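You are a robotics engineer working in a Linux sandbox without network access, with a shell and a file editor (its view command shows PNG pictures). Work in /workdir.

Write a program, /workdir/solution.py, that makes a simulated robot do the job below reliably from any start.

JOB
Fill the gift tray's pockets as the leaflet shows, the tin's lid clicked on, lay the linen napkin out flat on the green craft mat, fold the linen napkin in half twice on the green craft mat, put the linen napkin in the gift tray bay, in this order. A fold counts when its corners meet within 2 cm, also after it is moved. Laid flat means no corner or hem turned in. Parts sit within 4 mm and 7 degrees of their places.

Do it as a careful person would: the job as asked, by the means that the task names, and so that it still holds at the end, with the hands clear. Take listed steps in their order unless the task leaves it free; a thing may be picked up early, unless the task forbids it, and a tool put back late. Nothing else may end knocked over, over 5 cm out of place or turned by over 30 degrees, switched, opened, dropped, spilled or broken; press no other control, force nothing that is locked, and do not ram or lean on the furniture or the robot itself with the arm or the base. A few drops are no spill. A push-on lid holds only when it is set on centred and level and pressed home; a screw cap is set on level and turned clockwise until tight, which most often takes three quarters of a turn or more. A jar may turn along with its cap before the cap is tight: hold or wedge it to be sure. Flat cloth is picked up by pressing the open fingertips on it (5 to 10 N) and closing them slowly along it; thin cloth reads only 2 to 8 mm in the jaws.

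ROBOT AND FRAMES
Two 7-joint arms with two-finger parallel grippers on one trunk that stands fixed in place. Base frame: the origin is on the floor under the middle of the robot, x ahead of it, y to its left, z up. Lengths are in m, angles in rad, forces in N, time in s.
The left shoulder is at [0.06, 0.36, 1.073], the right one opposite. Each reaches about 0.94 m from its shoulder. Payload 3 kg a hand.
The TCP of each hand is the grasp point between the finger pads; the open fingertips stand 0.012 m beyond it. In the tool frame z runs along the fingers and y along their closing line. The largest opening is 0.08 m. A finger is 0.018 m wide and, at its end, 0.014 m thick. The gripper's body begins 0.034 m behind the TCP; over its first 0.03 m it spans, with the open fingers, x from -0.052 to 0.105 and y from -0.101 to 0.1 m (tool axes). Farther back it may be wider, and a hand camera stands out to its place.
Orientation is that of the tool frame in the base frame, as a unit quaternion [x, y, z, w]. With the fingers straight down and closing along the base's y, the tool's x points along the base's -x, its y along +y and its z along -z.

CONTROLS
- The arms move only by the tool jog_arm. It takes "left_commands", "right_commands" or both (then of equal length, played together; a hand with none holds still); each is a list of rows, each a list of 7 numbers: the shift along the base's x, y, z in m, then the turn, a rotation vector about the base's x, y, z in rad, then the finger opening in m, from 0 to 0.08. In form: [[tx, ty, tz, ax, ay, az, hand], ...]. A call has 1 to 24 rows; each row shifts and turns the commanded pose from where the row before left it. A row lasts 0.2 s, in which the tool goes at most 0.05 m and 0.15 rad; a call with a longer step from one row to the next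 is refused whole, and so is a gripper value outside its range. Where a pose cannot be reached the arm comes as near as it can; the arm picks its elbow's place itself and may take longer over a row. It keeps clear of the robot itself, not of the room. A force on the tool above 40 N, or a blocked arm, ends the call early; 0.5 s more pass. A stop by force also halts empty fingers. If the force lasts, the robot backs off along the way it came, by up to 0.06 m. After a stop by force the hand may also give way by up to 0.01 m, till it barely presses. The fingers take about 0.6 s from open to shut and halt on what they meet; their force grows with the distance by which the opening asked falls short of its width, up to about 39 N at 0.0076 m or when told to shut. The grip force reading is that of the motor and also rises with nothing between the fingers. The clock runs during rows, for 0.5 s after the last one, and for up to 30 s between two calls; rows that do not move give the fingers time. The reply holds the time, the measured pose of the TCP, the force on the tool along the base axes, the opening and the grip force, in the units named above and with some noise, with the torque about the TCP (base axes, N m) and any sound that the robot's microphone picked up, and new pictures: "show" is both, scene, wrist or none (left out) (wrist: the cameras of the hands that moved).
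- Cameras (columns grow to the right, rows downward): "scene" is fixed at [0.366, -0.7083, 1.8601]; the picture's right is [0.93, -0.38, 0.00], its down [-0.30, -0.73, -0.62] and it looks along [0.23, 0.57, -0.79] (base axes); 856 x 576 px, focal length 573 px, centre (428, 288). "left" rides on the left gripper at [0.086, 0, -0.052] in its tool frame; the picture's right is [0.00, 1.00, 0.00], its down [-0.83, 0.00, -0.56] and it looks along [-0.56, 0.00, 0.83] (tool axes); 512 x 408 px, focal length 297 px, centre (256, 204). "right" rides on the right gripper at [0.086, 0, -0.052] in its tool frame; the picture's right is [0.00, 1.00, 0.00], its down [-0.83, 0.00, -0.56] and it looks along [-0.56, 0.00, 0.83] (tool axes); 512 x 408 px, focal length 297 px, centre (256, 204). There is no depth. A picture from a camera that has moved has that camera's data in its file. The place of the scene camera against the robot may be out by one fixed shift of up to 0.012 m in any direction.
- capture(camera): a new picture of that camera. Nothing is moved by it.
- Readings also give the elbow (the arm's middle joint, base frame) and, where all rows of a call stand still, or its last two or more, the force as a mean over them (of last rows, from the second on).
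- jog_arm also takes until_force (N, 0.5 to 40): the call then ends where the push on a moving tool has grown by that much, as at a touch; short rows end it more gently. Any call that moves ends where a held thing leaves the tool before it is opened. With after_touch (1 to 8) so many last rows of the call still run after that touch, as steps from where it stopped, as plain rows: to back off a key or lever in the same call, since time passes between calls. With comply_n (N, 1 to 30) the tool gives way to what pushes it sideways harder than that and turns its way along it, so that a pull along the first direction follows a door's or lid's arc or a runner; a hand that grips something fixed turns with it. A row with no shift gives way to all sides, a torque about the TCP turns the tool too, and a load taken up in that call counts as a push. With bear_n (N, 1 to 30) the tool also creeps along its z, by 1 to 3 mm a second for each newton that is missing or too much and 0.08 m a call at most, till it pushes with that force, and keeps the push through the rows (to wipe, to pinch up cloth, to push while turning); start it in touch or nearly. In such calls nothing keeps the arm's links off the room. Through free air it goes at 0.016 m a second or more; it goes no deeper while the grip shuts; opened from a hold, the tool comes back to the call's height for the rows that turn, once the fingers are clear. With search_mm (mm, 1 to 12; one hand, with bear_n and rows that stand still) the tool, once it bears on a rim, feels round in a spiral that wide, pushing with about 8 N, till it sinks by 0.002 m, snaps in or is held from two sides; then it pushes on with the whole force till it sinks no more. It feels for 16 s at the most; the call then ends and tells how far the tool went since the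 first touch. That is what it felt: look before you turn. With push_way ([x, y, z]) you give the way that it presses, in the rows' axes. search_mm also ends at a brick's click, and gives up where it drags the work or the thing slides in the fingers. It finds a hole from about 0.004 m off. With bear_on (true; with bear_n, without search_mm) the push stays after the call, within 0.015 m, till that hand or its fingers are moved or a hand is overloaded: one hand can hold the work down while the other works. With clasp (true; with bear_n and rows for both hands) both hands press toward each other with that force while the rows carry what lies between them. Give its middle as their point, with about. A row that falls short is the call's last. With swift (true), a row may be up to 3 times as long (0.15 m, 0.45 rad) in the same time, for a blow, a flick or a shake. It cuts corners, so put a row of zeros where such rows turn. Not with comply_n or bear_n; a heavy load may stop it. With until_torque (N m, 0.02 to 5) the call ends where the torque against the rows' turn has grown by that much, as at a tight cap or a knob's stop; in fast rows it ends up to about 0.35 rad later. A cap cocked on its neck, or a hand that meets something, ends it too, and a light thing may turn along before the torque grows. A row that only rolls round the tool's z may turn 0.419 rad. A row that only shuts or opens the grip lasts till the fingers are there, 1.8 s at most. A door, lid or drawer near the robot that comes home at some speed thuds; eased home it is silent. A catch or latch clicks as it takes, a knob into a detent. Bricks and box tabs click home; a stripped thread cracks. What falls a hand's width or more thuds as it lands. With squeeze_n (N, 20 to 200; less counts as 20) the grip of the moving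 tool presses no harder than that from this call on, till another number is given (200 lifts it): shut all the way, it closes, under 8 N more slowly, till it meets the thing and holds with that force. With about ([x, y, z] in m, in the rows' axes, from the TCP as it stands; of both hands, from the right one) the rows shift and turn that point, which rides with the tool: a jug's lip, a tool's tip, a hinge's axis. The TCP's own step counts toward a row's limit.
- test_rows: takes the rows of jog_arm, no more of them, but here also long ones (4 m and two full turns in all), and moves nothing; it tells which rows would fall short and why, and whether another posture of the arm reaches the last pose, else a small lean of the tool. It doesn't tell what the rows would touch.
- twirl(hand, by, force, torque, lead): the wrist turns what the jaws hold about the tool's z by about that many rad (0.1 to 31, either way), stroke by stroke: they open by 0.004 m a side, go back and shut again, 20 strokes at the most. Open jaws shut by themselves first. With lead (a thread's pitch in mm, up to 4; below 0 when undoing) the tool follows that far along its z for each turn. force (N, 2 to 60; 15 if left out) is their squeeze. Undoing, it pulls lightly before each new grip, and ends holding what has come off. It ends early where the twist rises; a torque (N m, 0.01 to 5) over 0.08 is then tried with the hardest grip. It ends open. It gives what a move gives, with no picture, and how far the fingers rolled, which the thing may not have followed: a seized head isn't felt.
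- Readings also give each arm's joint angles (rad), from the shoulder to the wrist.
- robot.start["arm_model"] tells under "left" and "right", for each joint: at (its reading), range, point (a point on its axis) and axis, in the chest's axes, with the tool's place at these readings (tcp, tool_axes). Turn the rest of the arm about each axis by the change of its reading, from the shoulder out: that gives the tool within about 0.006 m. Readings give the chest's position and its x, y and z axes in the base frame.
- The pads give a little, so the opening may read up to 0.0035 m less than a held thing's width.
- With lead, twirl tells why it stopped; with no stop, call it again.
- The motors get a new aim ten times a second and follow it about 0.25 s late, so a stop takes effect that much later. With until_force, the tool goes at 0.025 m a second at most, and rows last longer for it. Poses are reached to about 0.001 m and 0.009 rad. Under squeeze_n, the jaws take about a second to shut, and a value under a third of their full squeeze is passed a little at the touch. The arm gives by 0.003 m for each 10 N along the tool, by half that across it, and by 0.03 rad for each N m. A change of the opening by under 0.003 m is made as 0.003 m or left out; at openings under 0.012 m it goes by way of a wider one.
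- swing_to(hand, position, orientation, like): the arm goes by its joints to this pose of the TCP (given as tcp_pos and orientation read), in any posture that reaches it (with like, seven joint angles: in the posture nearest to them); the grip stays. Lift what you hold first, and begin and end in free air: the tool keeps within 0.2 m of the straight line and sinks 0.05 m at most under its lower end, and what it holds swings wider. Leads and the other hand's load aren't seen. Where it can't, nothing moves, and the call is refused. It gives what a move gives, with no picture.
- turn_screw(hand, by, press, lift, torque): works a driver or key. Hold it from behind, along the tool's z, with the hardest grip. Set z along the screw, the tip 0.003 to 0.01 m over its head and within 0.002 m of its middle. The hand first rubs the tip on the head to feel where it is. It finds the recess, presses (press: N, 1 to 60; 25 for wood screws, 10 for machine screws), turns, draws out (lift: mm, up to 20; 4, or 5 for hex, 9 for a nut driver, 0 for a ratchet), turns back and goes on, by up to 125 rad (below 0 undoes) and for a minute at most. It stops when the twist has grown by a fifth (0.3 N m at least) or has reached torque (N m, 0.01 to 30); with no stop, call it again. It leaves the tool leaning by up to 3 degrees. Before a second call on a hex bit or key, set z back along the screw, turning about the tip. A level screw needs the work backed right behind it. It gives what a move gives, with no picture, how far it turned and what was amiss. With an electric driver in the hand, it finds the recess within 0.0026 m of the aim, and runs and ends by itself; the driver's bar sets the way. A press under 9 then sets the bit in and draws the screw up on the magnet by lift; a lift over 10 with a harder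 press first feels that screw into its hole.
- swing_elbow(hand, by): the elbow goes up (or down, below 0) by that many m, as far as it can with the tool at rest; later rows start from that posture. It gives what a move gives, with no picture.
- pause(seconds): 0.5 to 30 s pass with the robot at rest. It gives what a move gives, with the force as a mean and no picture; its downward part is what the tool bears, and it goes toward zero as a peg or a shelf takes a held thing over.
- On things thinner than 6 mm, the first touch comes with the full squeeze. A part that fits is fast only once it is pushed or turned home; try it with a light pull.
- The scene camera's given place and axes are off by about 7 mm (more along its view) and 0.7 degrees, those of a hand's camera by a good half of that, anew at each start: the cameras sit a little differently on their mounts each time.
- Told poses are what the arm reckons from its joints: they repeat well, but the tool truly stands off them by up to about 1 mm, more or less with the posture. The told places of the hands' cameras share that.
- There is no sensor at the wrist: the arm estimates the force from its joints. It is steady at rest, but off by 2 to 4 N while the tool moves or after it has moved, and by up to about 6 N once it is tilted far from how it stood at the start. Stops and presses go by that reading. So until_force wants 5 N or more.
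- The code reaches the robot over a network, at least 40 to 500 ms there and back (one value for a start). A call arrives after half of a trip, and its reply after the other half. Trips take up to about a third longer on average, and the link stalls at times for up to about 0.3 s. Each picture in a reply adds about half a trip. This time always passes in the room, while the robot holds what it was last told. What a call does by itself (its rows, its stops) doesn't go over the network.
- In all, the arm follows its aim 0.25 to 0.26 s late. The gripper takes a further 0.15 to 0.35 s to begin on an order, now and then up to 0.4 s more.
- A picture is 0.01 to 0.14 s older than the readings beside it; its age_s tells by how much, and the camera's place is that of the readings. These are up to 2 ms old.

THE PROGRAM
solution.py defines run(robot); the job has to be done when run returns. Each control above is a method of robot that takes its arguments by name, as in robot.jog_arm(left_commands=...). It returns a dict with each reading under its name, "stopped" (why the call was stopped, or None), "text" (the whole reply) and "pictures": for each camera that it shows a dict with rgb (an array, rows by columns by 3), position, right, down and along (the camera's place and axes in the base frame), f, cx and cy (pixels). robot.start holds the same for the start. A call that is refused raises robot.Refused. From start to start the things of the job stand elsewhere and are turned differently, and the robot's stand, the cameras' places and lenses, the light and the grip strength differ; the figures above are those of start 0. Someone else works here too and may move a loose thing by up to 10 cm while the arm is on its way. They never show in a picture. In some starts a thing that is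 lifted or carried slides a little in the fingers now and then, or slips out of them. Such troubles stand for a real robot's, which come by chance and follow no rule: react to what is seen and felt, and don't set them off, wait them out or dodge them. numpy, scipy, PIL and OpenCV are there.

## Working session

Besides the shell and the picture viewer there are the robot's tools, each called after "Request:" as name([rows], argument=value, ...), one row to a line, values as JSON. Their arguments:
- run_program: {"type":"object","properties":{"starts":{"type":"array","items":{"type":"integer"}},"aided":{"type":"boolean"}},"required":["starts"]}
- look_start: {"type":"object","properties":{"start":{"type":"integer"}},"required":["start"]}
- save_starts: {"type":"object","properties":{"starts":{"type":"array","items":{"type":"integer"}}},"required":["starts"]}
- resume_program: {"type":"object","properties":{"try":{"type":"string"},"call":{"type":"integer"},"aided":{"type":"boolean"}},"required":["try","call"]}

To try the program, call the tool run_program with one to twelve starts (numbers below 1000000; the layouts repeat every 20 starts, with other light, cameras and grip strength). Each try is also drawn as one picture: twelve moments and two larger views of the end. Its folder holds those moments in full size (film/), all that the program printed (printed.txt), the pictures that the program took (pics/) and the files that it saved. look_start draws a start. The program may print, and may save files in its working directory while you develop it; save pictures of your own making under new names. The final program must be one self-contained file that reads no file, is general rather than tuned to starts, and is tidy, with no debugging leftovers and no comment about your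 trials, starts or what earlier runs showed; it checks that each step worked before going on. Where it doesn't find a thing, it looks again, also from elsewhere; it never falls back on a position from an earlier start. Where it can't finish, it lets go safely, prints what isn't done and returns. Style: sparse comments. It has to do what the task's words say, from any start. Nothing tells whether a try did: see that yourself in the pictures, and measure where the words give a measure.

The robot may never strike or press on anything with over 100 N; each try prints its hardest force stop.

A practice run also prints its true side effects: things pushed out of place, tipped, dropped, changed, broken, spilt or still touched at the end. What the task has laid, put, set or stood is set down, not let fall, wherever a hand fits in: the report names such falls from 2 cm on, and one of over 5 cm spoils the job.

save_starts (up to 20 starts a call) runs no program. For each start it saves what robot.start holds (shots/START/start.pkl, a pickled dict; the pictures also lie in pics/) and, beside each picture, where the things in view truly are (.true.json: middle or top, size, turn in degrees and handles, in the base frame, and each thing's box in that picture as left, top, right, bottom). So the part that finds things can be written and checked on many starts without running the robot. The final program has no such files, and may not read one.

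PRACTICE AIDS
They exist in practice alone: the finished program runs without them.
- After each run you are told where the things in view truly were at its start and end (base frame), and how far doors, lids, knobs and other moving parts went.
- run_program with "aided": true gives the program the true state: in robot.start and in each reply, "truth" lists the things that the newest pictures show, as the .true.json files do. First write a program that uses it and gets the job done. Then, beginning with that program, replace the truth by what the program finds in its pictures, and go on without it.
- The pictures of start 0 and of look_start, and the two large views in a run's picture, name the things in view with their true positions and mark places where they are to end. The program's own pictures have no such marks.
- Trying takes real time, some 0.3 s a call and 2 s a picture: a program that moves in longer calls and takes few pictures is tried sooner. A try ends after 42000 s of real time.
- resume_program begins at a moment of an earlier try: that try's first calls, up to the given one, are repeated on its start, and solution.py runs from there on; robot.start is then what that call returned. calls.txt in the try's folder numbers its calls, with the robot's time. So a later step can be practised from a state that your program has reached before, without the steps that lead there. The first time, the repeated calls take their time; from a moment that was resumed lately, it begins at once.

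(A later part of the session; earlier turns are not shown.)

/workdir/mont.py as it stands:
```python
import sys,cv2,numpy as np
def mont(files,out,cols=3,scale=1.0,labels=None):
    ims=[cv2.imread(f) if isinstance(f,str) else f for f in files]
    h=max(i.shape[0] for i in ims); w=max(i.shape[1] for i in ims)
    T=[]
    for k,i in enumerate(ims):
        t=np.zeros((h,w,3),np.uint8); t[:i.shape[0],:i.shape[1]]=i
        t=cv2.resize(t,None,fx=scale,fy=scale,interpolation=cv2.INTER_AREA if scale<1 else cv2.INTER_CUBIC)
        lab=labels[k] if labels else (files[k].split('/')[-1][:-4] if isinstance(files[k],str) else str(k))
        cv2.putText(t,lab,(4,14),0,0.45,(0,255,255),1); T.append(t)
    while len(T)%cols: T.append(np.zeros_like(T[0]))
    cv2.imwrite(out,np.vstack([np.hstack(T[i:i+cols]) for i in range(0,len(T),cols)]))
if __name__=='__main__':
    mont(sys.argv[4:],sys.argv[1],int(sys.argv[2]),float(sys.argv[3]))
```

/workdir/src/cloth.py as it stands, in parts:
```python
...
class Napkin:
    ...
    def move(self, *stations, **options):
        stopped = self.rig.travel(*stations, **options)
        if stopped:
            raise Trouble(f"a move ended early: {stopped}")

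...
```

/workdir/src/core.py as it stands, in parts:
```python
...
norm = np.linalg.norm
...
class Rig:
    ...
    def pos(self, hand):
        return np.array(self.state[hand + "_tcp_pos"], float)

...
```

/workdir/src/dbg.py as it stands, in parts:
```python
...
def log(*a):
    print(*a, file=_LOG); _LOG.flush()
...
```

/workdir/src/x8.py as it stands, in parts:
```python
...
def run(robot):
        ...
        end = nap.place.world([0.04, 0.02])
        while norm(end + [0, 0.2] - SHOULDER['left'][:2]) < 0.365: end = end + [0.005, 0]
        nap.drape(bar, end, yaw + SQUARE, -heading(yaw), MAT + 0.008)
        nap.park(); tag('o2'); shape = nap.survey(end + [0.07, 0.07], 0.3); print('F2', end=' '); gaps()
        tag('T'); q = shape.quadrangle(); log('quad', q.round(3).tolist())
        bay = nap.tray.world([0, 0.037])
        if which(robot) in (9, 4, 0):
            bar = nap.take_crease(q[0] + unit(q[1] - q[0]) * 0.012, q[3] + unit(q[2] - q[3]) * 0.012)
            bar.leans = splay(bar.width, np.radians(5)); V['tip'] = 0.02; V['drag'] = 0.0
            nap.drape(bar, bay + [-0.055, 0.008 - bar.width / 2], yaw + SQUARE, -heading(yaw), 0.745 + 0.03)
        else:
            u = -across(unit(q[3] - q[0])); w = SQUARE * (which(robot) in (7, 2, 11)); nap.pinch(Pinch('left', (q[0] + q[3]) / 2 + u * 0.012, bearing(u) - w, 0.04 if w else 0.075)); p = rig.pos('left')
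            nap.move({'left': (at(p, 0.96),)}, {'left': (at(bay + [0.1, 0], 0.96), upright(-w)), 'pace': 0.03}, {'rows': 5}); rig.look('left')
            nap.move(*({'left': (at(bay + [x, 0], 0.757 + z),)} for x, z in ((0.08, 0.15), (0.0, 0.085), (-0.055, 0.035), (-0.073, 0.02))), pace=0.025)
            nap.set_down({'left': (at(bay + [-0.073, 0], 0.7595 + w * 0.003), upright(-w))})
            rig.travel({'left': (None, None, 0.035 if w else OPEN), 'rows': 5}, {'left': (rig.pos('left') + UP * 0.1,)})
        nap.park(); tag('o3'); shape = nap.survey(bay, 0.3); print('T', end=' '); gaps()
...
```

```bash
cd /workdir && sed -i "s/V\['tip'\] = 0.02; V\['drag'\] = 0.0/V['tip'] = 0.02; V['drag'] = 0.0; bar.yaws['left'] -= 0.33/" src/x8.py && cat src/core.py src/see_cloth.py src/cloth.py src/dbg.py src/x8.py > solution.py && python3 mock.py 0 9 4 2>&1 | cut -c1-150 | awk '!(/^  !/ && c[$2 $3]++>4)'
```

```text
start 0
1 1 1 1 F1 [335, 335, 335, 335, 473, 473] F2 [335, 335, 335, 335, 473, 473] T [335, 335, 335, 335, 473, 473]  t 225
start 9
1 1 1 1 F1 [335, 335, 335, 335, 473, 473] F2 [335, 335, 335, 335, 473, 473]   ! T left [ 0.402 -0.014  0.789] 0.396 2.07
  ! T left [ 0.398 -0.014  0.789] 0.393 2.08
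  ! T left [ 0.394 -0.014  0.789] 0.39 2.08
  ! T left [ 0.39  -0.014  0.789] 0.387 2.09
  ! T left [ 0.39  -0.014  0.814] 0.38 2.09
  ! T left [ 0.39  -0.014  0.839] 0.375 2.09
T [335, 335, 335, 335, 473, 473]  t 221
start 4
1 1 1 1 F1 [335, 335, 335, 335, 473, 473] F2 [335, 335, 335, 335, 473, 473]   ! T left [ 0.46  -0.062  0.801] 0.465 2.07
T [335, 335, 335, 335, 473, 473]  t 220
```

Request:
run_program(starts=[5,12,7,6,1,2,19,9,14,4,11,0], aided=true)

```text
start 5: the program ran to its end; ended at 296 s after 144 calls; force stops 0; side effects: none; picture: runs/010_start5/film.png
truly, at the start (base frame, m): votive cup middle [0.483, -0.305, 0.757], turned 3.0 degrees; candle tin middle [0.415, -0.437, 0.76], turned 149.0 degrees; sealed scent vial middle [0.609, -0.315, 0.771], turned -116.0 degrees; matchbox middle [0.604, -0.382, 0.758], turned -148.0 degrees; votive candle middle [0.589, -0.201, 0.765], turned 43.0 degrees; tin lid middle [0.332, -0.335, 0.746], turned -162.0 degrees; linen napkin middle [0.626, -0.015, 0.762], its own corners [[0.581, -0.112, 0.745], [0.69, -0.056, 0.741], [0.689, -0.035, 0.75], [0.529, 0.05, 0.756]], 22% lying open; green craft mat top [0.535, 0.4, 0.742], turned -90.0 degrees; gift tray bay top [0.415, -0.043, 0.745], turned -90.0 degrees; wooden gift tray middle [0.415, -0.08, 0.754], turned -90.0 degrees; gift set leaflet middle [0.776, -0.26, 0.883], turned -90.0 degrees
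truly, at the end (base frame, m): votive cup middle [0.483, -0.305, 0.757], turned 3.0 degrees; candle tin middle [0.415, -0.437, 0.76], turned 149.0 degrees; sealed scent vial middle [0.609, -0.315, 0.771], turned -116.0 degrees; matchbox middle [0.604, -0.382, 0.758], turned -148.0 degrees; votive candle middle [0.589, -0.201, 0.765], turned 43.0 degrees; tin lid middle [0.332, -0.335, 0.746], turned -162.0 degrees; linen napkin middle [0.623, 0.458, 0.757], its own corners [[0.611, 0.439, 0.75], [0.733, 0.594, 0.743], [0.645, 0.419, 0.743], [0.517, 0.282, 0.745]], 40% lying open; green craft mat top [0.535, 0.4, 0.742], turned -90.0 degrees; gift tray bay top [0.415, -0.043, 0.745], turned -90.0 degrees; rumpled yellow t-shirt middle [0.681, 0.837, 0.772], its own corners (two of the hem, then the upper outer ends) [[0.62, 0.835, 0.742], [0.669, 0.827, 0.742], [0.713, 0.737, 0.741], [0.633, 0.912, 0.743]], the middle of its top edge [0.778, 0.825, 0.742], 21% lying open; blue flower glass middle [0.515, -0.575, 0.77], turned -90.0 degrees; wooden gift tray middle [0.415, -0.08, 0.754], turned -90.0 degrees; blue flower glass middle [0.605, -0.575, 0.77], turned -90.0 degrees; blue flower glass middle [0.575, -0.655, 0.77], turned -90.0 degrees; gift set leaflet middle [0.776, -0.26, 0.883], turned -90.0 degrees; blue flower glass middle [0.665, -0.655, 0.77], turned -90.0 degrees
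0.22 0.29 0.43 0.36 0.24 !A 0.52 0.39 A the napkin could not be laid flat

start 12: the program ran to its end; ended at 189 s after 109 calls; force stops 0; side effects: none; picture: runs/010_start12/film.png
truly, at the start (base frame, m): votive cup middle [0.615, -0.387, 0.757], turned 175.0 degrees; candle tin middle [0.465, -0.332, 0.76], turned -68.0 degrees; sealed scent vial middle [0.626, -0.306, 0.771], turned 48.0 degrees; matchbox middle [0.388, -0.43, 0.758], turned 153.0 degrees; votive candle middle [0.582, -0.183, 0.765], turned 57.0 degrees; tin lid middle [0.34, -0.334, 0.746], turned 102.0 degrees; linen napkin middle [0.626, -0.015, 0.762], its own corners [[0.581, -0.112, 0.745], [0.69, -0.056, 0.741], [0.689, -0.035, 0.75], [0.529, 0.05, 0.756]], 22% lying open; green craft mat top [0.535, 0.4, 0.742], turned -90.0 degrees; gift tray bay top [0.415, -0.043, 0.745], turned -90.0 degrees; gift set leaflet middle [0.776, -0.26, 0.883], turned -90.0 degrees; wooden gift tray middle [0.415, -0.08, 0.754], turned -90.0 degrees; blue flower glass middle [0.605, -0.575, 0.77], turned -90.0 degrees; blue flower glass middle [0.515, -0.575, 0.77], turned -90.0 degrees
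truly, at the end (base frame, m): votive cup middle [0.615, -0.387, 0.757], turned 175.0 degrees; candle tin middle [0.465, -0.332, 0.76], turned -68.0 degrees; sealed scent vial middle [0.626, -0.306, 0.771], turned 48.0 degrees; matchbox middle [0.388, -0.43, 0.758], turned 153.0 degrees; votive candle middle [0.582, -0.183, 0.765], turned 57.0 degrees; tin lid middle [0.34, -0.334, 0.746], turned 102.0 degrees; linen napkin middle [0.614, 0.419, 0.746], its own corners [[0.515, 0.254, 0.743], [0.681, 0.439, 0.743], [0.629, 0.603, 0.743], [0.532, 0.292, 0.744]], 39% lying open; green craft mat top [0.535, 0.4, 0.742], turned -90.0 degrees; gift tray bay top [0.415, -0.043, 0.745], turned -90.0 degrees; blue flower glass middle [0.515, -0.575, 0.77], turned -90.0 degrees; wooden gift tray middle [0.415, -0.08, 0.754], turned -90.0 degrees; blue flower glass middle [0.605, -0.575, 0.77], turned -90.0 degrees; blue flower glass middle [0.485, -0.66, 0.77], turned -90.0 degrees; blue flower glass middle [0.575, -0.655, 0.77], turned -90.0 degrees; gift set leaflet middle [0.777, -0.264, 0.883], turned -90.0 degrees; blue flower glass middle [0.665, -0.655, 0.77], turned -90.0 degrees
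0.22 0.27 0.29 0.39 !P 0.38 !P 0.39 !P 0.39 !P P the napkin could not be laid flat

start 7: the program ran to its end; ended at 280 s after 128 calls; force stops 0; side effects: none; picture: runs/010_start7/film.png
truly, at the start (base frame, m): votive cup middle [0.58, -0.196, 0.757], turned -76.0 degrees; candle tin middle [0.498, -0.309, 0.76], turned -106.0 degrees; sealed scent vial middle [0.362, -0.294, 0.771], turned -53.0 degrees; matchbox middle [0.283, -0.301, 0.758], turned -31.0 degrees; votive candle middle [0.628, -0.358, 0.765], turned 90.0 degrees; tin lid middle [0.347, -0.407, 0.746], turned 134.0 degrees; linen napkin middle [0.626, -0.014, 0.762], its own corners [[0.582, -0.112, 0.745], [0.69, -0.056, 0.741], [0.689, -0.035, 0.75], [0.529, 0.051, 0.756]], 22% lying open; green craft mat top [0.535, 0.4, 0.742], turned -90.0 degrees; gift tray bay top [0.415, -0.043, 0.745], turned -90.0 degrees; gift set leaflet middle [0.776, -0.26, 0.883], turned -90.0 degrees; wooden gift tray middle [0.415, -0.08, 0.754], turned -90.0 degrees; blue flower glass middle [0.605, -0.575, 0.77], turned -90.0 degrees; blue flower glass middle [0.515, -0.575, 0.77], turned -90.0 degrees
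truly, at the end (base frame, m): votive cup middle [0.58, -0.196, 0.757], turned -76.0 degrees; candle tin middle [0.498, -0.309, 0.76], turned -106.0 degrees; sealed scent vial middle [0.362, -0.294, 0.771], turned -53.0 degrees; matchbox middle [0.283, -0.301, 0.758], turned -31.0 degrees; votive candle middle [0.628, -0.358, 0.765], turned 90.0 degrees; tin lid middle [0.347, -0.407, 0.746], turned 134.0 degrees; linen napkin middle [0.589, 0.408, 0.752], its own corners [[0.663, 0.611, 0.743], [0.496, 0.335, 0.764], [0.487, 0.297, 0.745], [0.537, 0.366, 0.762]], 30% lying open; green craft mat top [0.535, 0.4, 0.742], turned -90.0 degrees; gift tray bay top [0.415, -0.043, 0.745], turned -90.0 degrees; blue flower glass middle [0.515, -0.575, 0.77], turned -90.0 degrees; wooden gift tray middle [0.415, -0.08, 0.754], turned -90.0 degrees; blue flower glass middle [0.605, -0.575, 0.77], turned -90.0 degrees; blue flower glass middle [0.485, -0.66, 0.77], turned -90.0 degrees; blue flower glass middle [0.575, -0.655, 0.77], turned -90.0 degrees; gift set leaflet middle [0.776, -0.26, 0.883], turned -90.0 degrees; blue flower glass middle [0.665, -0.655, 0.77], turned -90.0 degrees
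0.22 0.4 0.37 !D 0.61 !P 0.61 0.29 !P 0.29 !P P the napkin could not be laid flat

start 6: the program ran to its end; ended at 257 s after 140 calls; force stops 0; side effects: none; picture: runs/010_start6/film.png
truly, at the start (base frame, m): votive cup middle [0.606, -0.3, 0.757], turned 101.0 degrees; candle tin middle [0.448, -0.435, 0.76], turned -23.0 degrees; sealed scent vial middle [0.37, -0.523, 0.771], turned -58.0 degrees; matchbox middle [0.588, -0.438, 0.758], turned 23.0 degrees; votive candle middle [0.346, -0.327, 0.765], turned 159.0 degrees; tin lid middle [0.326, -0.438, 0.746], turned -118.0 degrees; linen napkin middle [0.626, -0.064, 0.762], its own corners [[0.582, -0.162, 0.745], [0.69, -0.106, 0.741], [0.689, -0.085, 0.75], [0.529, 0.001, 0.756]], 22% lying open; green craft mat top [0.535, 0.35, 0.742], turned -90.0 degrees; gift tray bay top [0.415, -0.093, 0.745], turned -90.0 degrees; wooden gift tray middle [0.415, -0.13, 0.754], turned -90.0 degrees; gift set leaflet middle [0.776, -0.31, 0.883], turned -90.0 degrees; blue flower glass middle [0.515, -0.625, 0.77], turned -90.0 degrees; blue flower glass middle [0.605, -0.625, 0.77], turned -90.0 degrees
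truly, at the end (base frame, m): votive cup middle [0.606, -0.3, 0.757], turned 101.0 degrees; candle tin middle [0.448, -0.435, 0.76], turned -23.0 degrees; sealed scent vial middle [0.37, -0.523, 0.771], turned -58.0 degrees; matchbox middle [0.588, -0.438, 0.758], turned 23.0 degrees; votive candle middle [0.346, -0.327, 0.765], turned 159.0 degrees; tin lid middle [0.326, -0.438, 0.746], turned -118.0 degrees; linen napkin middle [0.603, 0.376, 0.754], its own corners [[0.678, 0.572, 0.743], [0.496, 0.325, 0.757], [0.511, 0.251, 0.745], [0.538, 0.328, 0.76]], 33% lying open; green craft mat top [0.535, 0.35, 0.742], turned -90.0 degrees; gift tray bay top [0.415, -0.093, 0.745], turned -90.0 degrees; rumpled yellow t-shirt middle [0.681, 0.787, 0.772], its own corners (two of the hem, then the upper outer ends) [[0.62, 0.785, 0.742], [0.669, 0.777, 0.742], [0.713, 0.687, 0.741], [0.633, 0.862, 0.743]], the middle of its top edge [0.777, 0.776, 0.742], 21% lying open; blue flower glass middle [0.515, -0.625, 0.77], turned -90.0 degrees; wooden gift tray middle [0.415, -0.13, 0.754], turned -90.0 degrees; blue flower glass middle [0.605, -0.625, 0.77], turned -90.0 degrees; folded yellow t-shirt middle [0.411, 0.765, 0.771], turned -89.0 degrees; blue flower glass middle [0.485, -0.71, 0.77], turned -90.0 degrees; folded yellow t-shirt middle [0.41, 0.757, 0.75], turned -91.0 degrees
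0.22 0.47 !A 0.48 !P 0.49 0.52 !D 0.48 !P 0.47 A the napkin could not be laid flat

start 1: the program ran to its end; ended at 344 s after 155 calls; force stops 1, the hardest at 49 N; side effects: none; picture: runs/010_start1/film.png
truly, at the start (base frame, m): votive cup middle [0.532, -0.449, 0.757], turned 90.0 degrees; candle tin middle [0.453, -0.51, 0.76], turned 160.0 degrees; sealed scent vial middle [0.615, -0.415, 0.771], turned -29.0 degrees; matchbox middle [0.431, -0.372, 0.758], turned -137.0 degrees; votive candle middle [0.598, -0.321, 0.765], turned -151.0 degrees; tin lid middle [0.345, -0.414, 0.746], turned -131.0 degrees; linen napkin middle [0.626, -0.115, 0.762], its own corners [[0.581, -0.212, 0.745], [0.69, -0.156, 0.741], [0.689, -0.135, 0.75], [0.529, -0.05, 0.756]], 22% lying open; green craft mat top [0.535, 0.3, 0.742], turned -90.0 degrees; gift tray bay top [0.415, -0.143, 0.745], turned -90.0 degrees; wooden gift tray middle [0.415, -0.18, 0.754], turned -90.0 degrees; gift set leaflet middle [0.777, -0.363, 0.883], turned -90.0 degrees
truly, at the end (base frame, m): votive cup middle [0.532, -0.449, 0.757], turned 90.0 degrees; candle tin middle [0.453, -0.51, 0.76], turned 160.0 degrees; sealed scent vial middle [0.615, -0.415, 0.771], turned -29.0 degrees; matchbox middle [0.431, -0.372, 0.758], turned -137.0 degrees; votive candle middle [0.598, -0.321, 0.765], turned -151.0 degrees; tin lid middle [0.345, -0.414, 0.746], turned -131.0 degrees; linen napkin middle [0.599, 0.304, 0.755], its own corners [[0.535, 0.134, 0.746], [0.529, 0.32, 0.747], [0.696, 0.494, 0.743], [0.583, 0.263, 0.758]], 36% lying open; green craft mat top [0.535, 0.3, 0.742], turned -90.0 degrees; gift tray bay top [0.415, -0.143, 0.745],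 turned -90.0 degrees; rumpled yellow t-shirt middle [0.681, 0.737, 0.772], its own corners (two of the hem, then the upper outer ends) [[0.62, 0.735, 0.742], [0.669, 0.727, 0.742], [0.713, 0.637, 0.741], [0.633, 0.812, 0.743]], the middle of its top edge [0.778, 0.725, 0.742], 21% lying open; blue flower glass middle [0.515, -0.675, 0.77], turned -90.0 degrees; wooden gift tray middle [0.415, -0.18, 0.754], turned -90.0 degrees; blue flower glass middle [0.605, -0.675, 0.77], turned -90.0 degrees; blue flower glass middle [0.485, -0.76, 0.77], turned -90.0 degrees; blue flower glass middle [0.575, -0.755, 0.77], turned -90.0 degrees; gift set leaflet middle [0.777, -0.363, 0.883], turned -90.0 degrees
0.22 0.32 !P 0.32 !S4 0.28 0.42 0.33 0.3 A the napkin could not be laid flat

start 2: the program ran to its end; ended at 294 s after 160 calls; force stops 0; side effects: none; picture: runs/010_start2/film.png
truly, at the start (base frame, m): votive cup middle [0.596, -0.469, 0.757], turned -145.0 degrees; candle tin middle [0.437, -0.406, 0.76], turned 97.0 degrees; sealed scent vial middle [0.311, -0.513, 0.771], turned 58.0 degrees; matchbox middle [0.507, -0.496, 0.758], turned 152.0 degrees; votive candle middle [0.589, -0.272, 0.765], turned -72.0 degrees; tin lid middle [0.293, -0.398, 0.746], turned 37.0 degrees; linen napkin middle [0.626, -0.114, 0.762], its own corners [[0.582, -0.212, 0.745], [0.69, -0.156, 0.741], [0.689, -0.135, 0.75], [0.529, -0.049, 0.756]], 22% lying open; green craft mat top [0.535, 0.3, 0.742], turned -90.0 degrees; gift tray bay top [0.415, -0.143, 0.745], turned -90.0 degrees; wooden gift tray middle [0.415, -0.18, 0.754], turned -90.0 degrees; gift set leaflet middle [0.776, -0.36, 0.883], turned -90.0 degrees; blue flower glass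 middle [0.515, -0.675, 0.77], turned -90.0 degrees
truly, at the end (base frame, m): votive cup middle [0.596, -0.469, 0.757], turned -145.0 degrees; candle tin middle [0.437, -0.406, 0.76], turned 97.0 degrees; sealed scent vial middle [0.311, -0.513, 0.771], turned 58.0 degrees; matchbox middle [0.507, -0.496, 0.758], turned 152.0 degrees; votive candle middle [0.589, -0.272, 0.765], turned -72.0 degrees; tin lid middle [0.293, -0.398, 0.746], turned 37.0 degrees; linen napkin middle [0.622, 0.342, 0.755], its own corners [[0.518, 0.408, 0.743], [0.683, 0.476, 0.751], [0.519, 0.278, 0.743], [0.571, 0.2, 0.751]], 35% lying open; gift tray bay top [0.415, -0.143, 0.745], turned -90.0 degrees; blue flower glass middle [0.515, -0.675, 0.77], turned -90.0 degrees; wooden gift tray middle [0.415, -0.18, 0.754], turned -90.0 degrees; blue flower glass middle [0.605, -0.675, 0.77], turned -90.0 degrees; blue flower glass middle [0.485, -0.76, 0.77], turned -90.0 degrees; blue flower glass middle [0.575, -0.755, 0.77], turned -90.0 degrees; gift set leaflet middle [0.776, -0.36, 0.883], turned -90.0 degrees; blue flower glass middle [0.665, -0.755, 0.77], turned -90.0 degrees
0.22 0.42 !D 0.59 !D 0.49 0.33 0.44 0.36 !P P the napkin could not be laid flat

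start 19: the program ran to its end; ended at 375 s after 168 calls; force stops 2, the hardest at 40 N; side effects: none; picture: runs/010_start19/film.png
truly, at the start (base frame, m): votive cup middle [0.593, -0.288, 0.757], turned 92.0 degrees; candle tin middle [0.637, -0.479, 0.76], turned -117.0 degrees; sealed scent vial middle [0.417, -0.446, 0.771], turned -58.0 degrees; matchbox middle [0.33, -0.437, 0.758], turned 160.0 degrees; votive candle middle [0.518, -0.414, 0.765], turned -129.0 degrees; tin lid middle [0.314, -0.523, 0.746], turned -100.0 degrees; linen napkin middle [0.626, -0.114, 0.762], its own corners [[0.582, -0.212, 0.745], [0.69, -0.156, 0.741], [0.689, -0.135, 0.75], [0.529, -0.049, 0.756]], 22% lying open; green craft mat top [0.535, 0.3, 0.742], turned -90.0 degrees; gift tray bay top [0.415, -0.143, 0.745], turned -90.0 degrees; gift set leaflet middle [0.776, -0.36, 0.883], turned -90.0 degrees; wooden gift tray middle [0.415, -0.18, 0.754], turned -90.0 degrees
truly, at the end (base frame, m): votive cup middle [0.593, -0.288, 0.757], turned 92.0 degrees; candle tin middle [0.637, -0.479, 0.76], turned -117.0 degrees; sealed scent vial middle [0.417, -0.446, 0.771], turned -58.0 degrees; matchbox middle [0.33, -0.437, 0.758], turned 160.0 degrees; votive candle middle [0.518, -0.414, 0.765], turned -129.0 degrees; tin lid middle [0.314, -0.523, 0.746], turned -100.0 degrees; linen napkin middle [0.561, 0.229, 0.748], its own corners [[0.618, 0.025, 0.743], [0.46, 0.168, 0.753], [0.581, 0.463, 0.748], [0.448, 0.242, 0.743]], 46% lying open; green craft mat top [0.535, 0.3, 0.742], turned -90.0 degrees; gift tray bay top [0.415, -0.143, 0.745], turned -90.0 degrees; blue flower glass middle [0.515, -0.675, 0.77], turned -90.0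 degrees; wooden gift tray middle [0.415, -0.18, 0.754], turned -90.0 degrees; blue flower glass middle [0.605, -0.675, 0.77], turned -90.0 degrees; folded yellow t-shirt middle [0.41, 0.707, 0.75], turned -91.0 degrees; blue flower glass middle [0.575, -0.755, 0.77], turned -90.0 degrees; gift set leaflet middle [0.776, -0.36, 0.883], turned -90.0 degrees; blue flower glass middle [0.665, -0.755, 0.77], turned -90.0 degrees
0.22 0.46 !P 0.46 !S4 0.34 0.29 0.34 0.3 !D D the napkin could not be laid flat

start 9: the program ran to its end; ended at 302 s after 142 calls; force stops 0; side effects: none; picture: runs/010_start9/film.png
truly, at the start (base frame, m): votive cup middle [0.63, -0.471, 0.757], turned 68.0 degrees; candle tin middle [0.646, -0.353, 0.76], turned 168.0 degrees; sealed scent vial middle [0.698, -0.198, 0.771], turned -1.0 degrees; matchbox middle [0.352, -0.392, 0.758], turned 131.0 degrees; votive candle middle [0.627, -0.232, 0.765], turned -11.0 degrees; tin lid middle [0.474, -0.409, 0.746], turned 142.0 degrees; linen napkin middle [0.676, -0.064, 0.762], its own corners [[0.632, -0.162, 0.745], [0.74, -0.106, 0.741], [0.739, -0.085, 0.75], [0.579, 0.001, 0.756]], 22% lying open; green craft mat top [0.585, 0.35, 0.742], turned -90.0 degrees; gift tray bay top [0.465, -0.093, 0.745], turned -90.0 degrees; wooden gift tray middle [0.465, -0.13, 0.754], turned -90.0 degrees; gift set leaflet middle [0.826, -0.31, 0.883], turned -90.0 degrees
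truly, at the end (base frame, m): votive cup middle [0.63, -0.471, 0.757], turned 68.0 degrees; candle tin middle [0.646, -0.353, 0.76], turned 168.0 degrees; sealed scent vial middle [0.698, -0.198, 0.771], turned -1.0 degrees; matchbox middle [0.352, -0.392, 0.758], turned 131.0 degrees; votive candle middle [0.627, -0.232, 0.765], turned -11.0 degrees; tin lid middle [0.474, -0.409, 0.746], turned 142.0 degrees; linen napkin middle [0.571, 0.35, 0.75], its own corners [[0.5, 0.196, 0.753], [0.588, 0.305, 0.743], [0.7, 0.545, 0.758], [0.593, 0.296, 0.743]], 40% lying open; green craft mat top [0.585, 0.35, 0.742], turned -90.0 degrees; gift tray bay top [0.465, -0.093, 0.745], turned -90.0 degrees; rumpled yellow t-shirt middle [0.731, 0.787, 0.772], its own corners (two of the hem, then the upper outer ends) [[0.67, 0.785, 0.742], [0.719, 0.777, 0.742], [0.763, 0.687, 0.741], [0.683, 0.862, 0.743]], the middle of its top edge [0.827, 0.776, 0.742], 21% lying open; blue flower glass middle [0.565, -0.625, 0.77], turned -90.0 degrees; folded yellow t-shirt middle [0.461, 0.765, 0.771], turned -89.0 degrees; folded yellow t-shirt middle [0.46, 0.757, 0.75], turned -91.0 degrees; wooden gift tray middle [0.465, -0.13, 0.754], turned -90.0 degrees; blue flower glass middle [0.655, -0.625, 0.77], turned -90.0 degrees
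0.22 0.43 0.44 0.34 0.32 0.4 0.31 A the napkin could not be laid flat

start 14: the program ran to its end; ended at 278 s after 142 calls; force stops 0; side effects: none; picture: runs/010_start14/film.png
truly, at the start (base frame, m): votive cup middle [0.675, -0.334, 0.757], turned 25.0 degrees; candle tin middle [0.345, -0.412, 0.76], turned 135.0 degrees; sealed scent vial middle [0.638, -0.412, 0.771], turned 144.0 degrees; matchbox middle [0.48, -0.37, 0.758], turned -15.0 degrees; votive candle middle [0.617, -0.218, 0.765], turned 87.0 degrees; tin lid middle [0.561, -0.339, 0.746], turned 86.0 degrees; linen napkin middle [0.676, -0.015, 0.762], its own corners [[0.631, -0.112, 0.745], [0.74, -0.056, 0.741], [0.739, -0.035, 0.75], [0.579, 0.05, 0.756]], 22% lying open; green craft mat top [0.585, 0.4, 0.742], turned -90.0 degrees; gift tray bay top [0.465, -0.043, 0.745], turned -90.0 degrees; gift set leaflet middle [0.826, -0.26, 0.883], turned -90.0 degrees; wooden gift tray middle [0.465, -0.08, 0.754], turned -90.0 degrees; blue flower glass middle [0.565, -0.575, 0.77], turned -90.0 degrees; blue flower glass middle [0.655, -0.575, 0.77], turned -90.0 degrees; blue flower glass middle [0.625, -0.655, 0.77], turned -90.0 degrees; blue flower glass middle [0.535, -0.66, 0.77], turned -90.0 degrees
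truly, at the end (base frame, m): votive cup middle [0.675, -0.334, 0.757], turned 25.0 degrees; candle tin middle [0.345, -0.412, 0.76], turned 135.0 degrees; sealed scent vial middle [0.638, -0.412, 0.771], turned 144.0 degrees; matchbox middle [0.48, -0.37, 0.758], turned -15.0 degrees; votive candle middle [0.617, -0.218, 0.765], turned 87.0 degrees; tin lid middle [0.561, -0.339, 0.746], turned 86.0 degrees; linen napkin middle [0.568, 0.418, 0.753], its own corners [[0.552, 0.338, 0.746], [0.455, 0.303, 0.747], [0.627, 0.28, 0.743], [0.638, 0.576, 0.767]], 38% lying open; green craft mat top [0.585, 0.4, 0.742], turned -90.0 degrees; gift tray bay top [0.465, -0.043, 0.745], turned -90.0 degrees; blue flower glass middle [0.565, -0.575, 0.77], turned -90.0 degrees; wooden gift tray middle [0.465, -0.08, 0.754], turned -90.0 degrees; blue flower glass middle [0.535, -0.66, 0.77], turned -90.0 degrees; blue flower glass middle [0.655, -0.575, 0.77], turned -90.0 degrees; blue flower glass middle [0.625, -0.655, 0.77], turned -90.0 degrees
0.22 0.46 !D 0.55 !D 0.48 !R 0.48 !A 0.47 0.44 A the napkin could not be laid flat

start 4: the program ran to its end; ended at 263 s after 144 calls; force stops 0; side effects: none; picture: runs/010_start4/film.png
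truly, at the start (base frame, m): votive cup middle [0.721, -0.265, 0.757], turned 170.0 degrees; candle tin middle [0.444, -0.401, 0.76], turned 67.0 degrees; sealed scent vial middle [0.439, -0.499, 0.771], turned -89.0 degrees; matchbox middle [0.662, -0.492, 0.758], turned 98.0 degrees; votive candle middle [0.526, -0.434, 0.765], turned 120.0 degrees; tin lid middle [0.507, -0.518, 0.746], turned -20.0 degrees; linen napkin middle [0.726, -0.115, 0.762], its own corners [[0.681, -0.212, 0.745], [0.79, -0.156, 0.741], [0.789, -0.135, 0.75], [0.629, -0.05, 0.756]], 22% lying open; green craft mat top [0.635, 0.3, 0.742], turned -90.0 degrees; gift tray bay top [0.515, -0.143, 0.745], turned -90.0 degrees; wooden gift tray middle [0.515, -0.18, 0.754], turned -90.0 degrees
truly, at the end (base frame, m): votive cup middle [0.721, -0.265, 0.757], turned 170.0 degrees; candle tin middle [0.444, -0.401, 0.76], turned 67.0 degrees; sealed scent vial middle [0.439, -0.499, 0.771], turned -89.0 degrees; matchbox middle [0.662, -0.492, 0.758], turned 98.0 degrees; votive candle middle [0.526, -0.434, 0.765], turned 120.0 degrees; tin lid middle [0.507, -0.518, 0.746], turned -20.0 degrees; linen napkin middle [0.612, 0.305, 0.752], its own corners [[0.722, 0.501, 0.755], [0.562, 0.296, 0.744], [0.568, 0.11, 0.76], [0.564, 0.322, 0.746]], 42% lying open; green craft mat top [0.635, 0.3, 0.742], turned -90.0 degrees; gift tray bay top [0.515, -0.143, 0.745], turned -90.0 degrees; rumpled yellow t-shirt middle [0.781, 0.737, 0.772], its own corners (two of the hem, then the upper outer ends) [[0.72, 0.735, 0.742], [0.769, 0.727, 0.742], [0.813, 0.637, 0.741], [0.733, 0.812, 0.743]], the middle of its top edge [0.878, 0.725, 0.742], 21% lying open; folded yellow t-shirt middle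 [0.511, 0.715, 0.771], turned -89.0 degrees; folded yellow t-shirt middle [0.51, 0.707, 0.75], turned -91.0 degrees; blue flower glass middle [0.615, -0.675, 0.77], turned -90.0 degrees; wooden gift tray middle [0.515, -0.18, 0.754], turned -90.0 degrees; blue flower glass middle [0.585, -0.76, 0.77], turned -90.0 degrees; blue flower glass middle [0.705, -0.675, 0.77], turned -90.0 degrees
0.22 0.32 !P 0.32 0.37 0.38 0.36 !D 0.45 A the napkin could not be laid flat

start 11: the program ran to its end; ended at 314 s after 145 calls; force stops 0; side effects: none; picture: runs/010_start11/film.png
truly, at the start (base frame, m): votive cup middle [0.45, -0.353, 0.757], turned -11.0 degrees; candle tin middle [0.664, -0.33, 0.76], turned -89.0 degrees; sealed scent vial middle [0.585, -0.439, 0.771], turned -143.0 degrees; matchbox middle [0.475, -0.431, 0.758], turned 53.0 degrees; votive candle middle [0.704, -0.15, 0.765], turned -119.0 degrees; tin lid middle [0.574, -0.312, 0.746], turned -103.0 degrees; linen napkin middle [0.726, -0.014, 0.762], its own corners [[0.682, -0.112, 0.745], [0.79, -0.056, 0.741], [0.789, -0.035, 0.75], [0.629, 0.051, 0.756]], 22% lying open; green craft mat top [0.635, 0.4, 0.742], turned -90.0 degrees; gift tray bay top [0.515, -0.043, 0.745], turned -90.0 degrees; wooden gift tray middle [0.515, -0.08, 0.754], turned -90.0 degrees; gift set leaflet middle [0.876, -0.26, 0.883], turned -90.0 degrees; blue flower glass middle [0.615, -0.575, 0.77], turned -90.0 degrees
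truly, at the end (base frame, m): votive cup middle [0.45, -0.353, 0.757], turned -11.0 degrees; candle tin middle [0.664, -0.33, 0.76], turned -89.0 degrees; sealed scent vial middle [0.585, -0.439, 0.771], turned -143.0 degrees; matchbox middle [0.475, -0.431, 0.758], turned 53.0 degrees; tin lid middle [0.574, -0.312, 0.746], turned -103.0 degrees; linen napkin middle [0.58, 0.432, 0.749], its own corners [[0.647, 0.302, 0.743], [0.384, 0.363, 0.743], [0.697, 0.33, 0.749], [0.699, 0.612, 0.749]], 49% lying open; gift tray bay top [0.515, -0.043, 0.745], turned -90.0 degrees; folded yellow t-shirt middle [0.51, 0.807, 0.75], turned -91.0 degrees; blue flower glass middle [0.615, -0.575, 0.77], turned -90.0 degrees; wooden gift tray middle [0.515, -0.08, 0.754], turned -90.0 degrees; blue flower glass middle [0.585, -0.66, 0.77], turned -90.0 degrees; blue flower glass middle [0.705, -0.575, 0.77], turned -90.0 degrees; blue flower glass middle [0.675, -0.655, 0.77], turned -90.0 degrees
0.22 0.41 0.51 0.44 !A 0.57 !D 0.47 !P 0.48 A the napkin could not be laid flat

start 0: the program ran to its end; ended at 299 s after 153 calls; force stops 0; side effects: none; picture: runs/010_start0/film.png
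truly, at the start (base frame, m): votive cup middle [0.508, -0.338, 0.757], turned 92.0 degrees; candle tin middle [0.596, -0.443, 0.76], turned -38.0 degrees; sealed scent vial middle [0.672, -0.404, 0.771], turned 170.0 degrees; matchbox middle [0.62, -0.319, 0.758], turned -134.0 degrees; votive candle middle [0.746, -0.225, 0.765], turned -175.0 degrees; tin lid middle [0.479, -0.434, 0.746], turned 150.0 degrees; linen napkin middle [0.776, -0.015, 0.762], its own corners [[0.731, -0.112, 0.745], [0.84, -0.056, 0.741], [0.839, -0.035, 0.75], [0.679, 0.05, 0.756]], 22% lying open; green craft mat top [0.685, 0.4, 0.742], turned -90.0 degrees; gift tray bay top [0.565, -0.043, 0.745], turned -90.0 degrees; blue flower glass middle [0.635, -0.66, 0.77], turned -90.0 degrees; centring bar middle [0.65, -0.81, 0.747], turned -90.0 degrees; centring bar middle [0.65, -0.87, 0.747], turned -90.0 degrees; blue flower glass middle [0.665, -0.575, 0.77], turned -90.0 degrees; blue flower glass middle [0.725, -0.655, 0.77], turned -90.0 degrees; centring bar middle [0.65, -0.93, 0.747], turned -90.0 degrees; centring bar middle [0.65, -0.99, 0.747], turned -90.0 degrees
truly, at the end (base frame, m): votive cup middle [0.508, -0.338, 0.757], turned 92.0 degrees; candle tin middle [0.596, -0.443, 0.76], turned -38.0 degrees; sealed scent vial middle [0.672, -0.404, 0.771], turned 170.0 degrees; matchbox middle [0.62, -0.319, 0.758], turned -134.0 degrees; votive candle middle [0.746, -0.225, 0.765], turned -175.0 degrees; tin lid middle [0.479, -0.434, 0.746], turned 150.0 degrees; linen napkin middle [0.526, 0.239, 0.745], its own corners [[0.719, 0.105, 0.742], [0.421, 0.16, 0.755], [0.43, 0.447, 0.743], [0.441, 0.129, 0.743]], 50% lying open; green craft mat top [0.685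, 0.4, 0.742], turned -90.0 degrees; gift tray bay top [0.565, -0.043, 0.745], turned -90.0 degrees; wooden gift tray middle [0.565, -0.08, 0.754], turned -90.0 degrees; gift set leaflet middle [0.926, -0.26, 0.883], turned -90.0 degrees
0.22 0.41 0.37 0.43 0.5 !D 0.55 0.5 !R R the napkin could not be laid flat
```

```bash
cd /workdir && for k in 5 12 7 6 1 2 19 9 14 4 11 0; do echo "== $k: $(grep -E '^(hang|TROUBLE|## (S3|S4|L|R))' runs/010_start$k/log.txt | sed -E 's/hang (0\...)[0-9]*/h\1/; s/TROUBLE /!/; s/the (left|right) hand holds no cloth/\1-empty/; s/## //; s/a move ended early: //' | cut -c1-40 | tr '\n' ' ')"; done; python3 tools.py '010_start5,010_start9,010_start2,010_start0' 'A,D' 8 0.375
```

```text
== 5: h0.32 h0.34 h0.31 h0.25 h0.40 !right-empty h0.37 h0.34 !the napkin could not be laid flat 
== 12: h0.17 h0.15 h0.35 !left-empty !left-empty !left-empty !left-empty !the napkin could not be laid flat 
== 7: h0.28 h0.28 h0.39 S3 !fell short !left-empty h0.33 !left-empty !left-empty !the napkin could not be laid flat 
== 6: h0.35 h0.39 !right-empty !left-empty h0.35 h0.39 S3 !fell short !left-empty h0.32 !the napkin could not be laid flat 
== 1: h0.29 !left-empty h0.40 S3 S4 !stopped in row 18 (left hand): the forc h0.34 h0.31 h0.33 h0.37 !the napkin could not be laid flat 
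== 2: h0.35 h0.39 S3 !no second corner came free h0.40 S3 !right-empty h0.33 h0.34 h0.30 !left-empty !the napkin could not be laid flat 
== 19: h0.36 !left-empty h0.40 S3 S4 !stopped in row 17 (left hand): the forc h0.38 h0.31 h0.31 h0.39 S3 !right-empty !the napkin could not be laid flat 
== 9: h0.35 h0.35 h0.34 h0.37 h0.30 h0.34 h0.37 !the napkin could not be laid flat 
== 14: h0.36 h0.41 S3 !no second corner came free h0.38 S3 !fell short R !fell short !fell short h0.38 h0.34 !the napkin could not be laid flat 
== 4: h0.24 !left-empty h0.37 h0.34 h0.36 h0.38 S3 !no second corner came free h0.38 !the napkin could not be laid flat 
== 11: h0.37 h0.38 h0.34 h0.39 !right-empty h0.38 S3 !no second corner came free !left-empty h0.37 !the napkin could not be laid flat 
== 0: h0.35 h0.34 h0.37 h0.37 h0.39 S3 !fell short h0.42 S3 S4 R !fell short !the napkin could not be laid flat 
```

View /workdir/v/a.png

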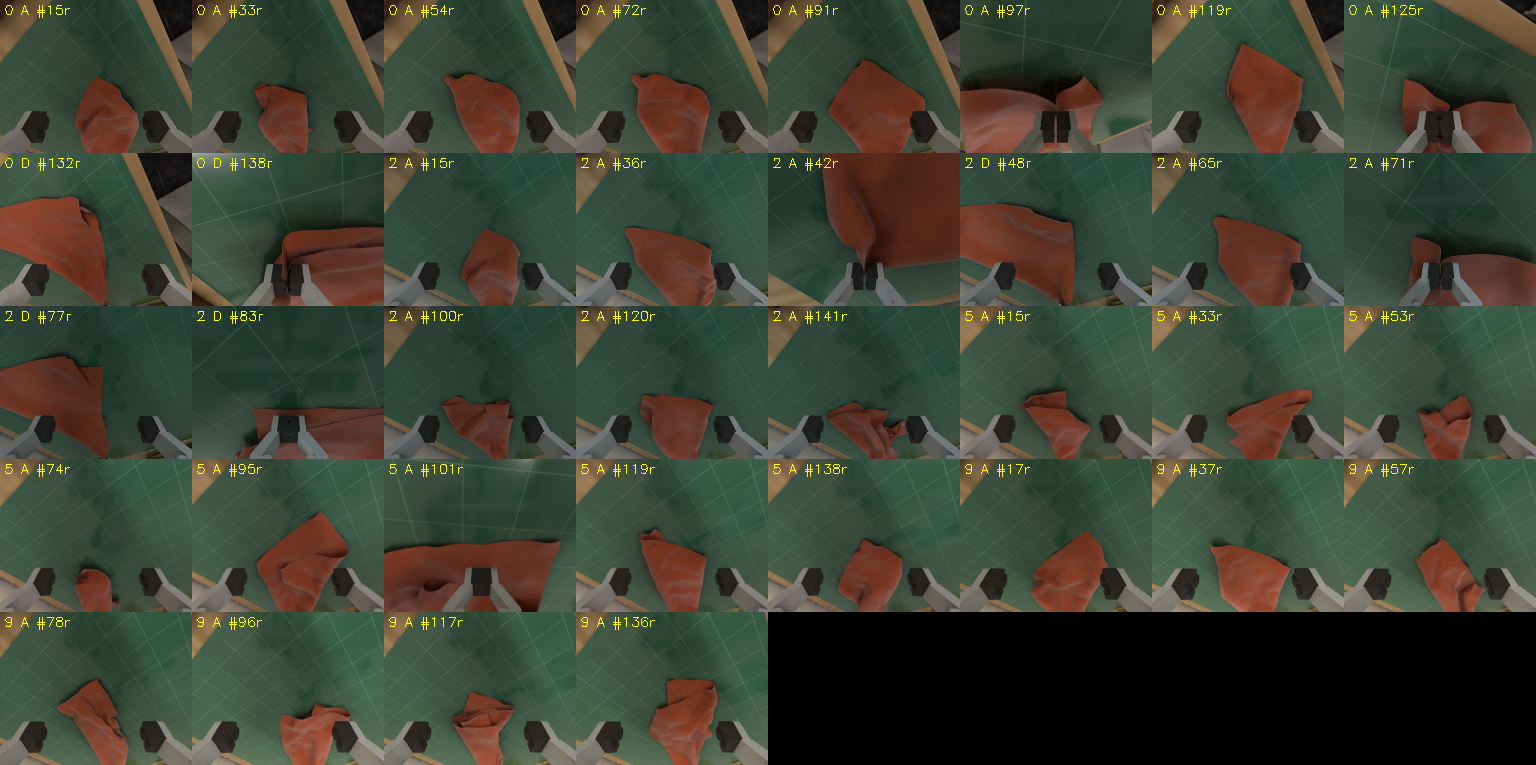

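```bash
cd /workdir && cat > an1.py <<'E'
import re,sys,json,numpy as np
def parse(run):
    ev=[];tag='';pos={}
    for l in open(run+'/log.txt'):
        if l.startswith('## '): tag=l[3:].strip(); continue
        m=re.match(r'(\d+) pic (\w+) (\[\[.*\]\]) ([\d.]+)',l)
        if m: ev.append(dict(k='pic',call=int(m[1]),cam=m[2],own=np.array(json.loads(m[3])),open=float(m[4]),tag=tag,pos=dict(pos))); continue
        for m in re.finditer(r'([LR]) (\[[^]]*\]) F(\[[^]]*\]) g([\d.]+) ([\d.]+)N q(\[[^]]*\])',l):
            pos[m[1]]=(np.array(json.loads(m[2])),float(m[4]),float(m[5]),json.loads(m[6]))
        if l.startswith('hang'): ev.append(dict(k='hang',v=float(l.split()[1])))
    return ev
if __name__=='__main__':
  for k in sys.argv[2:]:
    ev=parse(f'runs/{sys.argv[1]}_start{k}'); print('==',k)
    for i,e in enumerate(ev):
        if e['k']=='pic' and e['tag']=='P':
            L=e['pos']['L']; d=np.linalg.norm(e['own']-L[0],axis=1); j=d.argmin()
            s=f"#{e['call']} pinch c{j} d{d[j]:.3f} w{L[1]} {L[2]}N"
            if i+2<len(ev) and ev[i+1].get('tag')=='A':
                a=ev[i+1]; d=np.linalg.norm(a['own']-a['pos']['L'][0],axis=1)
                s+=f" | #{a['call']} held {d[j]:.2f} diag {d[(j+2)%4]:.2f} z{a['own'][(j+2)%4][2]:.3f} sides {d[(j+1)%4]:.2f} {d[(j+3)%4]:.2f} seen {ev[i+2].get('v',0):.2f}"
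            print(s)
E
python3 an1.py 010 5 9 2 0 11 12
```

```text
== 5
#11 pinch c3 d0.019 w0.0022 37.9N | #15 held 0.02 diag 0.34 z0.750 sides 0.28 0.21 seen 0.33
#29 pinch c0 d0.068 w0.0024 12.2N | #33 held 0.24 diag 0.17 z0.743 sides 0.08 0.35 seen 0.34
#49 pinch c1 d0.082 w0.0027 5.4N | #53 held 0.08 diag 0.32 z0.743 sides 0.15 0.28 seen 0.31
#69 pinch c0 d0.064 w0.0019 5.9N | #74 held 0.09 diag 0.22 z0.765 sides 0.28 0.11 seen 0.25
#90 pinch c1 d0.009 w0.0022 11.9N | #95 held 0.01 diag 0.42 z0.744 sides 0.28 0.25 seen 0.41
#114 pinch c3 d0.027 w0.0024 6.6N | #119 held 0.03 diag 0.39 z0.752 sides 0.25 0.19 seen 0.38
#133 pinch c1 d0.049 w0.003 4.7N | #138 held 0.05 diag 0.35 z0.746 sides 0.19 0.18 seen 0.34
== 9
#13 pinch c3 d0.019 w0.0031 41.6N | #17 held 0.02 diag 0.37 z0.743 sides 0.25 0.21 seen 0.36
#33 pinch c1 d0.040 w0.0021 4.2N | #37 held 0.04 diag 0.36 z0.749 sides 0.25 0.24 seen 0.35
#53 pinch c2 d0.082 w0.0029 8.0N | #57 held 0.09 diag 0.36 z0.743 sides 0.18 0.28 seen 0.35
#73 pinch c0 d0.024 w0.0023 4.1N | #78 held 0.02 diag 0.34 z0.743 sides 0.15 0.21 seen 0.38
#92 pinch c2 d0.085 w0.0032 17.6N | #96 held 0.09 diag 0.30 z0.743 sides 0.17 0.29 seen 0.30
#112 pinch c0 d0.044 w0.0023 4.2N | #117 held 0.04 diag 0.35 z0.743 sides 0.26 0.29 seen 0.35
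#131 pinch c2 d0.009 w0.002 4.1N | #136 held 0.01 diag 0.38 z0.753 sides 0.26 0.25 seen 0.38
== 2
#11 pinch c3 d0.021 w0.0048 7.0N | #15 held 0.02 diag 0.37 z0.743 sides 0.24 0.22 seen 0.35
#31 pinch c1 d0.029 w0.0022 6.0N | #36 held 0.03 diag 0.40 z0.743 sides 0.23 0.19 seen 0.39
#61 pinch c1 d0.029 w0.0022 4.8N | #65 held 0.03 diag 0.41 z0.743 sides 0.24 0.24 seen 0.40
#96 pinch c1 d0.028 w0.0022 34.3N | #100 held 0.03 diag 0.34 z0.749 sides 0.30 0.25 seen 0.33
#116 pinch c3 d0.050 w0.0019 3.4N | #120 held 0.10 diag 0.32 z0.743 sides 0.30 0.15 seen 0.34
#136 pinch c1 d0.020 w0.0029 8.9N | #141 held 0.02 diag 0.32 z0.750 sides 0.27 0.20 seen 0.31
#157 pinch c3 d0.057 w0.0 0.0N
== 0
#11 pinch c3 d0.025 w0.0027 38.9N | #15 held 0.02 diag 0.36 z0.743 sides 0.26 0.13 seen 0.35
#29 pinch c1 d0.030 w0.0016 13.0N | #33 held 0.04 diag 0.35 z0.743 sides 0.21 0.17 seen 0.35
#49 pinch c3 d0.011 w0.0086 36.6N | #54 held 0.02 diag 0.38 z0.743 sides 0.24 0.18 seen 0.37
#68 pinch c3 d0.021 w0.0018 9.6N | #72 held 0.04 diag 0.39 z0.745 sides 0.25 0.18 seen 0.38
#86 pinch c1 d0.019 w0.0025 14.2N | #91 held 0.02 diag 0.40 z0.743 sides 0.24 0.24 seen 0.39
#115 pinch c2 d0.025 w0.0016 12.2N | #119 held 0.03 diag 0.43 z0.752 sides 0.21 0.23 seen 0.43
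== 11
#11 pinch c3 d0.018 w0.0034 7.2N | #15 held 0.02 diag 0.38 z0.743 sides 0.24 0.21 seen 0.37
#29 pinch c1 d0.017 w0.0022 5.9N | #34 held 0.02 diag 0.40 z0.743 sides 0.20 0.19 seen 0.39
#48 pinch c3 d0.026 w0.0025 7.7N | #53 held 0.03 diag 0.35 z0.743 sides 0.26 0.16 seen 0.34
#69 pinch c1 d0.021 w0.0022 8.8N | #74 held 0.02 diag 0.41 z0.743 sides 0.21 0.26 seen 0.40
#93 pinch c1 d0.019 w0.0019 23.0N | #98 held 0.02 diag 0.40 z0.743 sides 0.20 0.20 seen 0.39
#123 pinch c3 d0.065 w0.0 0.1N
#134 pinch c3 d0.014 w0.0022 16.0N | #139 held 0.01 diag 0.39 z0.743 sides 0.29 0.26 seen 0.38
== 12
#13 pinch c1 d0.076 w0.0027 6.9N | #17 held 0.17 diag 0.11 z0.750 sides 0.19 0.14 seen 0.17
#33 pinch c2 d0.063 w0.001 0.1N | #38 held 0.18 diag 0.14 z0.769 sides 0.12 0.17 seen 0.16
#54 pinch c2 d0.060 w0.0018 11.9N | #59 held 0.09 diag 0.37 z0.743 sides 0.33 0.17 seen 0.36
#73 pinch c3 d0.036 w0.0 0.0N
#84 pinch c3 d0.037 w0.0 0.1N
#95 pinch c3 d0.042 w0.0 0.1N
#106 pinch c3 d0.042 w0.0 0.0N
```

```bash
cd /workdir && python3 tools.py '010_start9' 'o,P,A' 6 0.5
```

```text
(no output)
```

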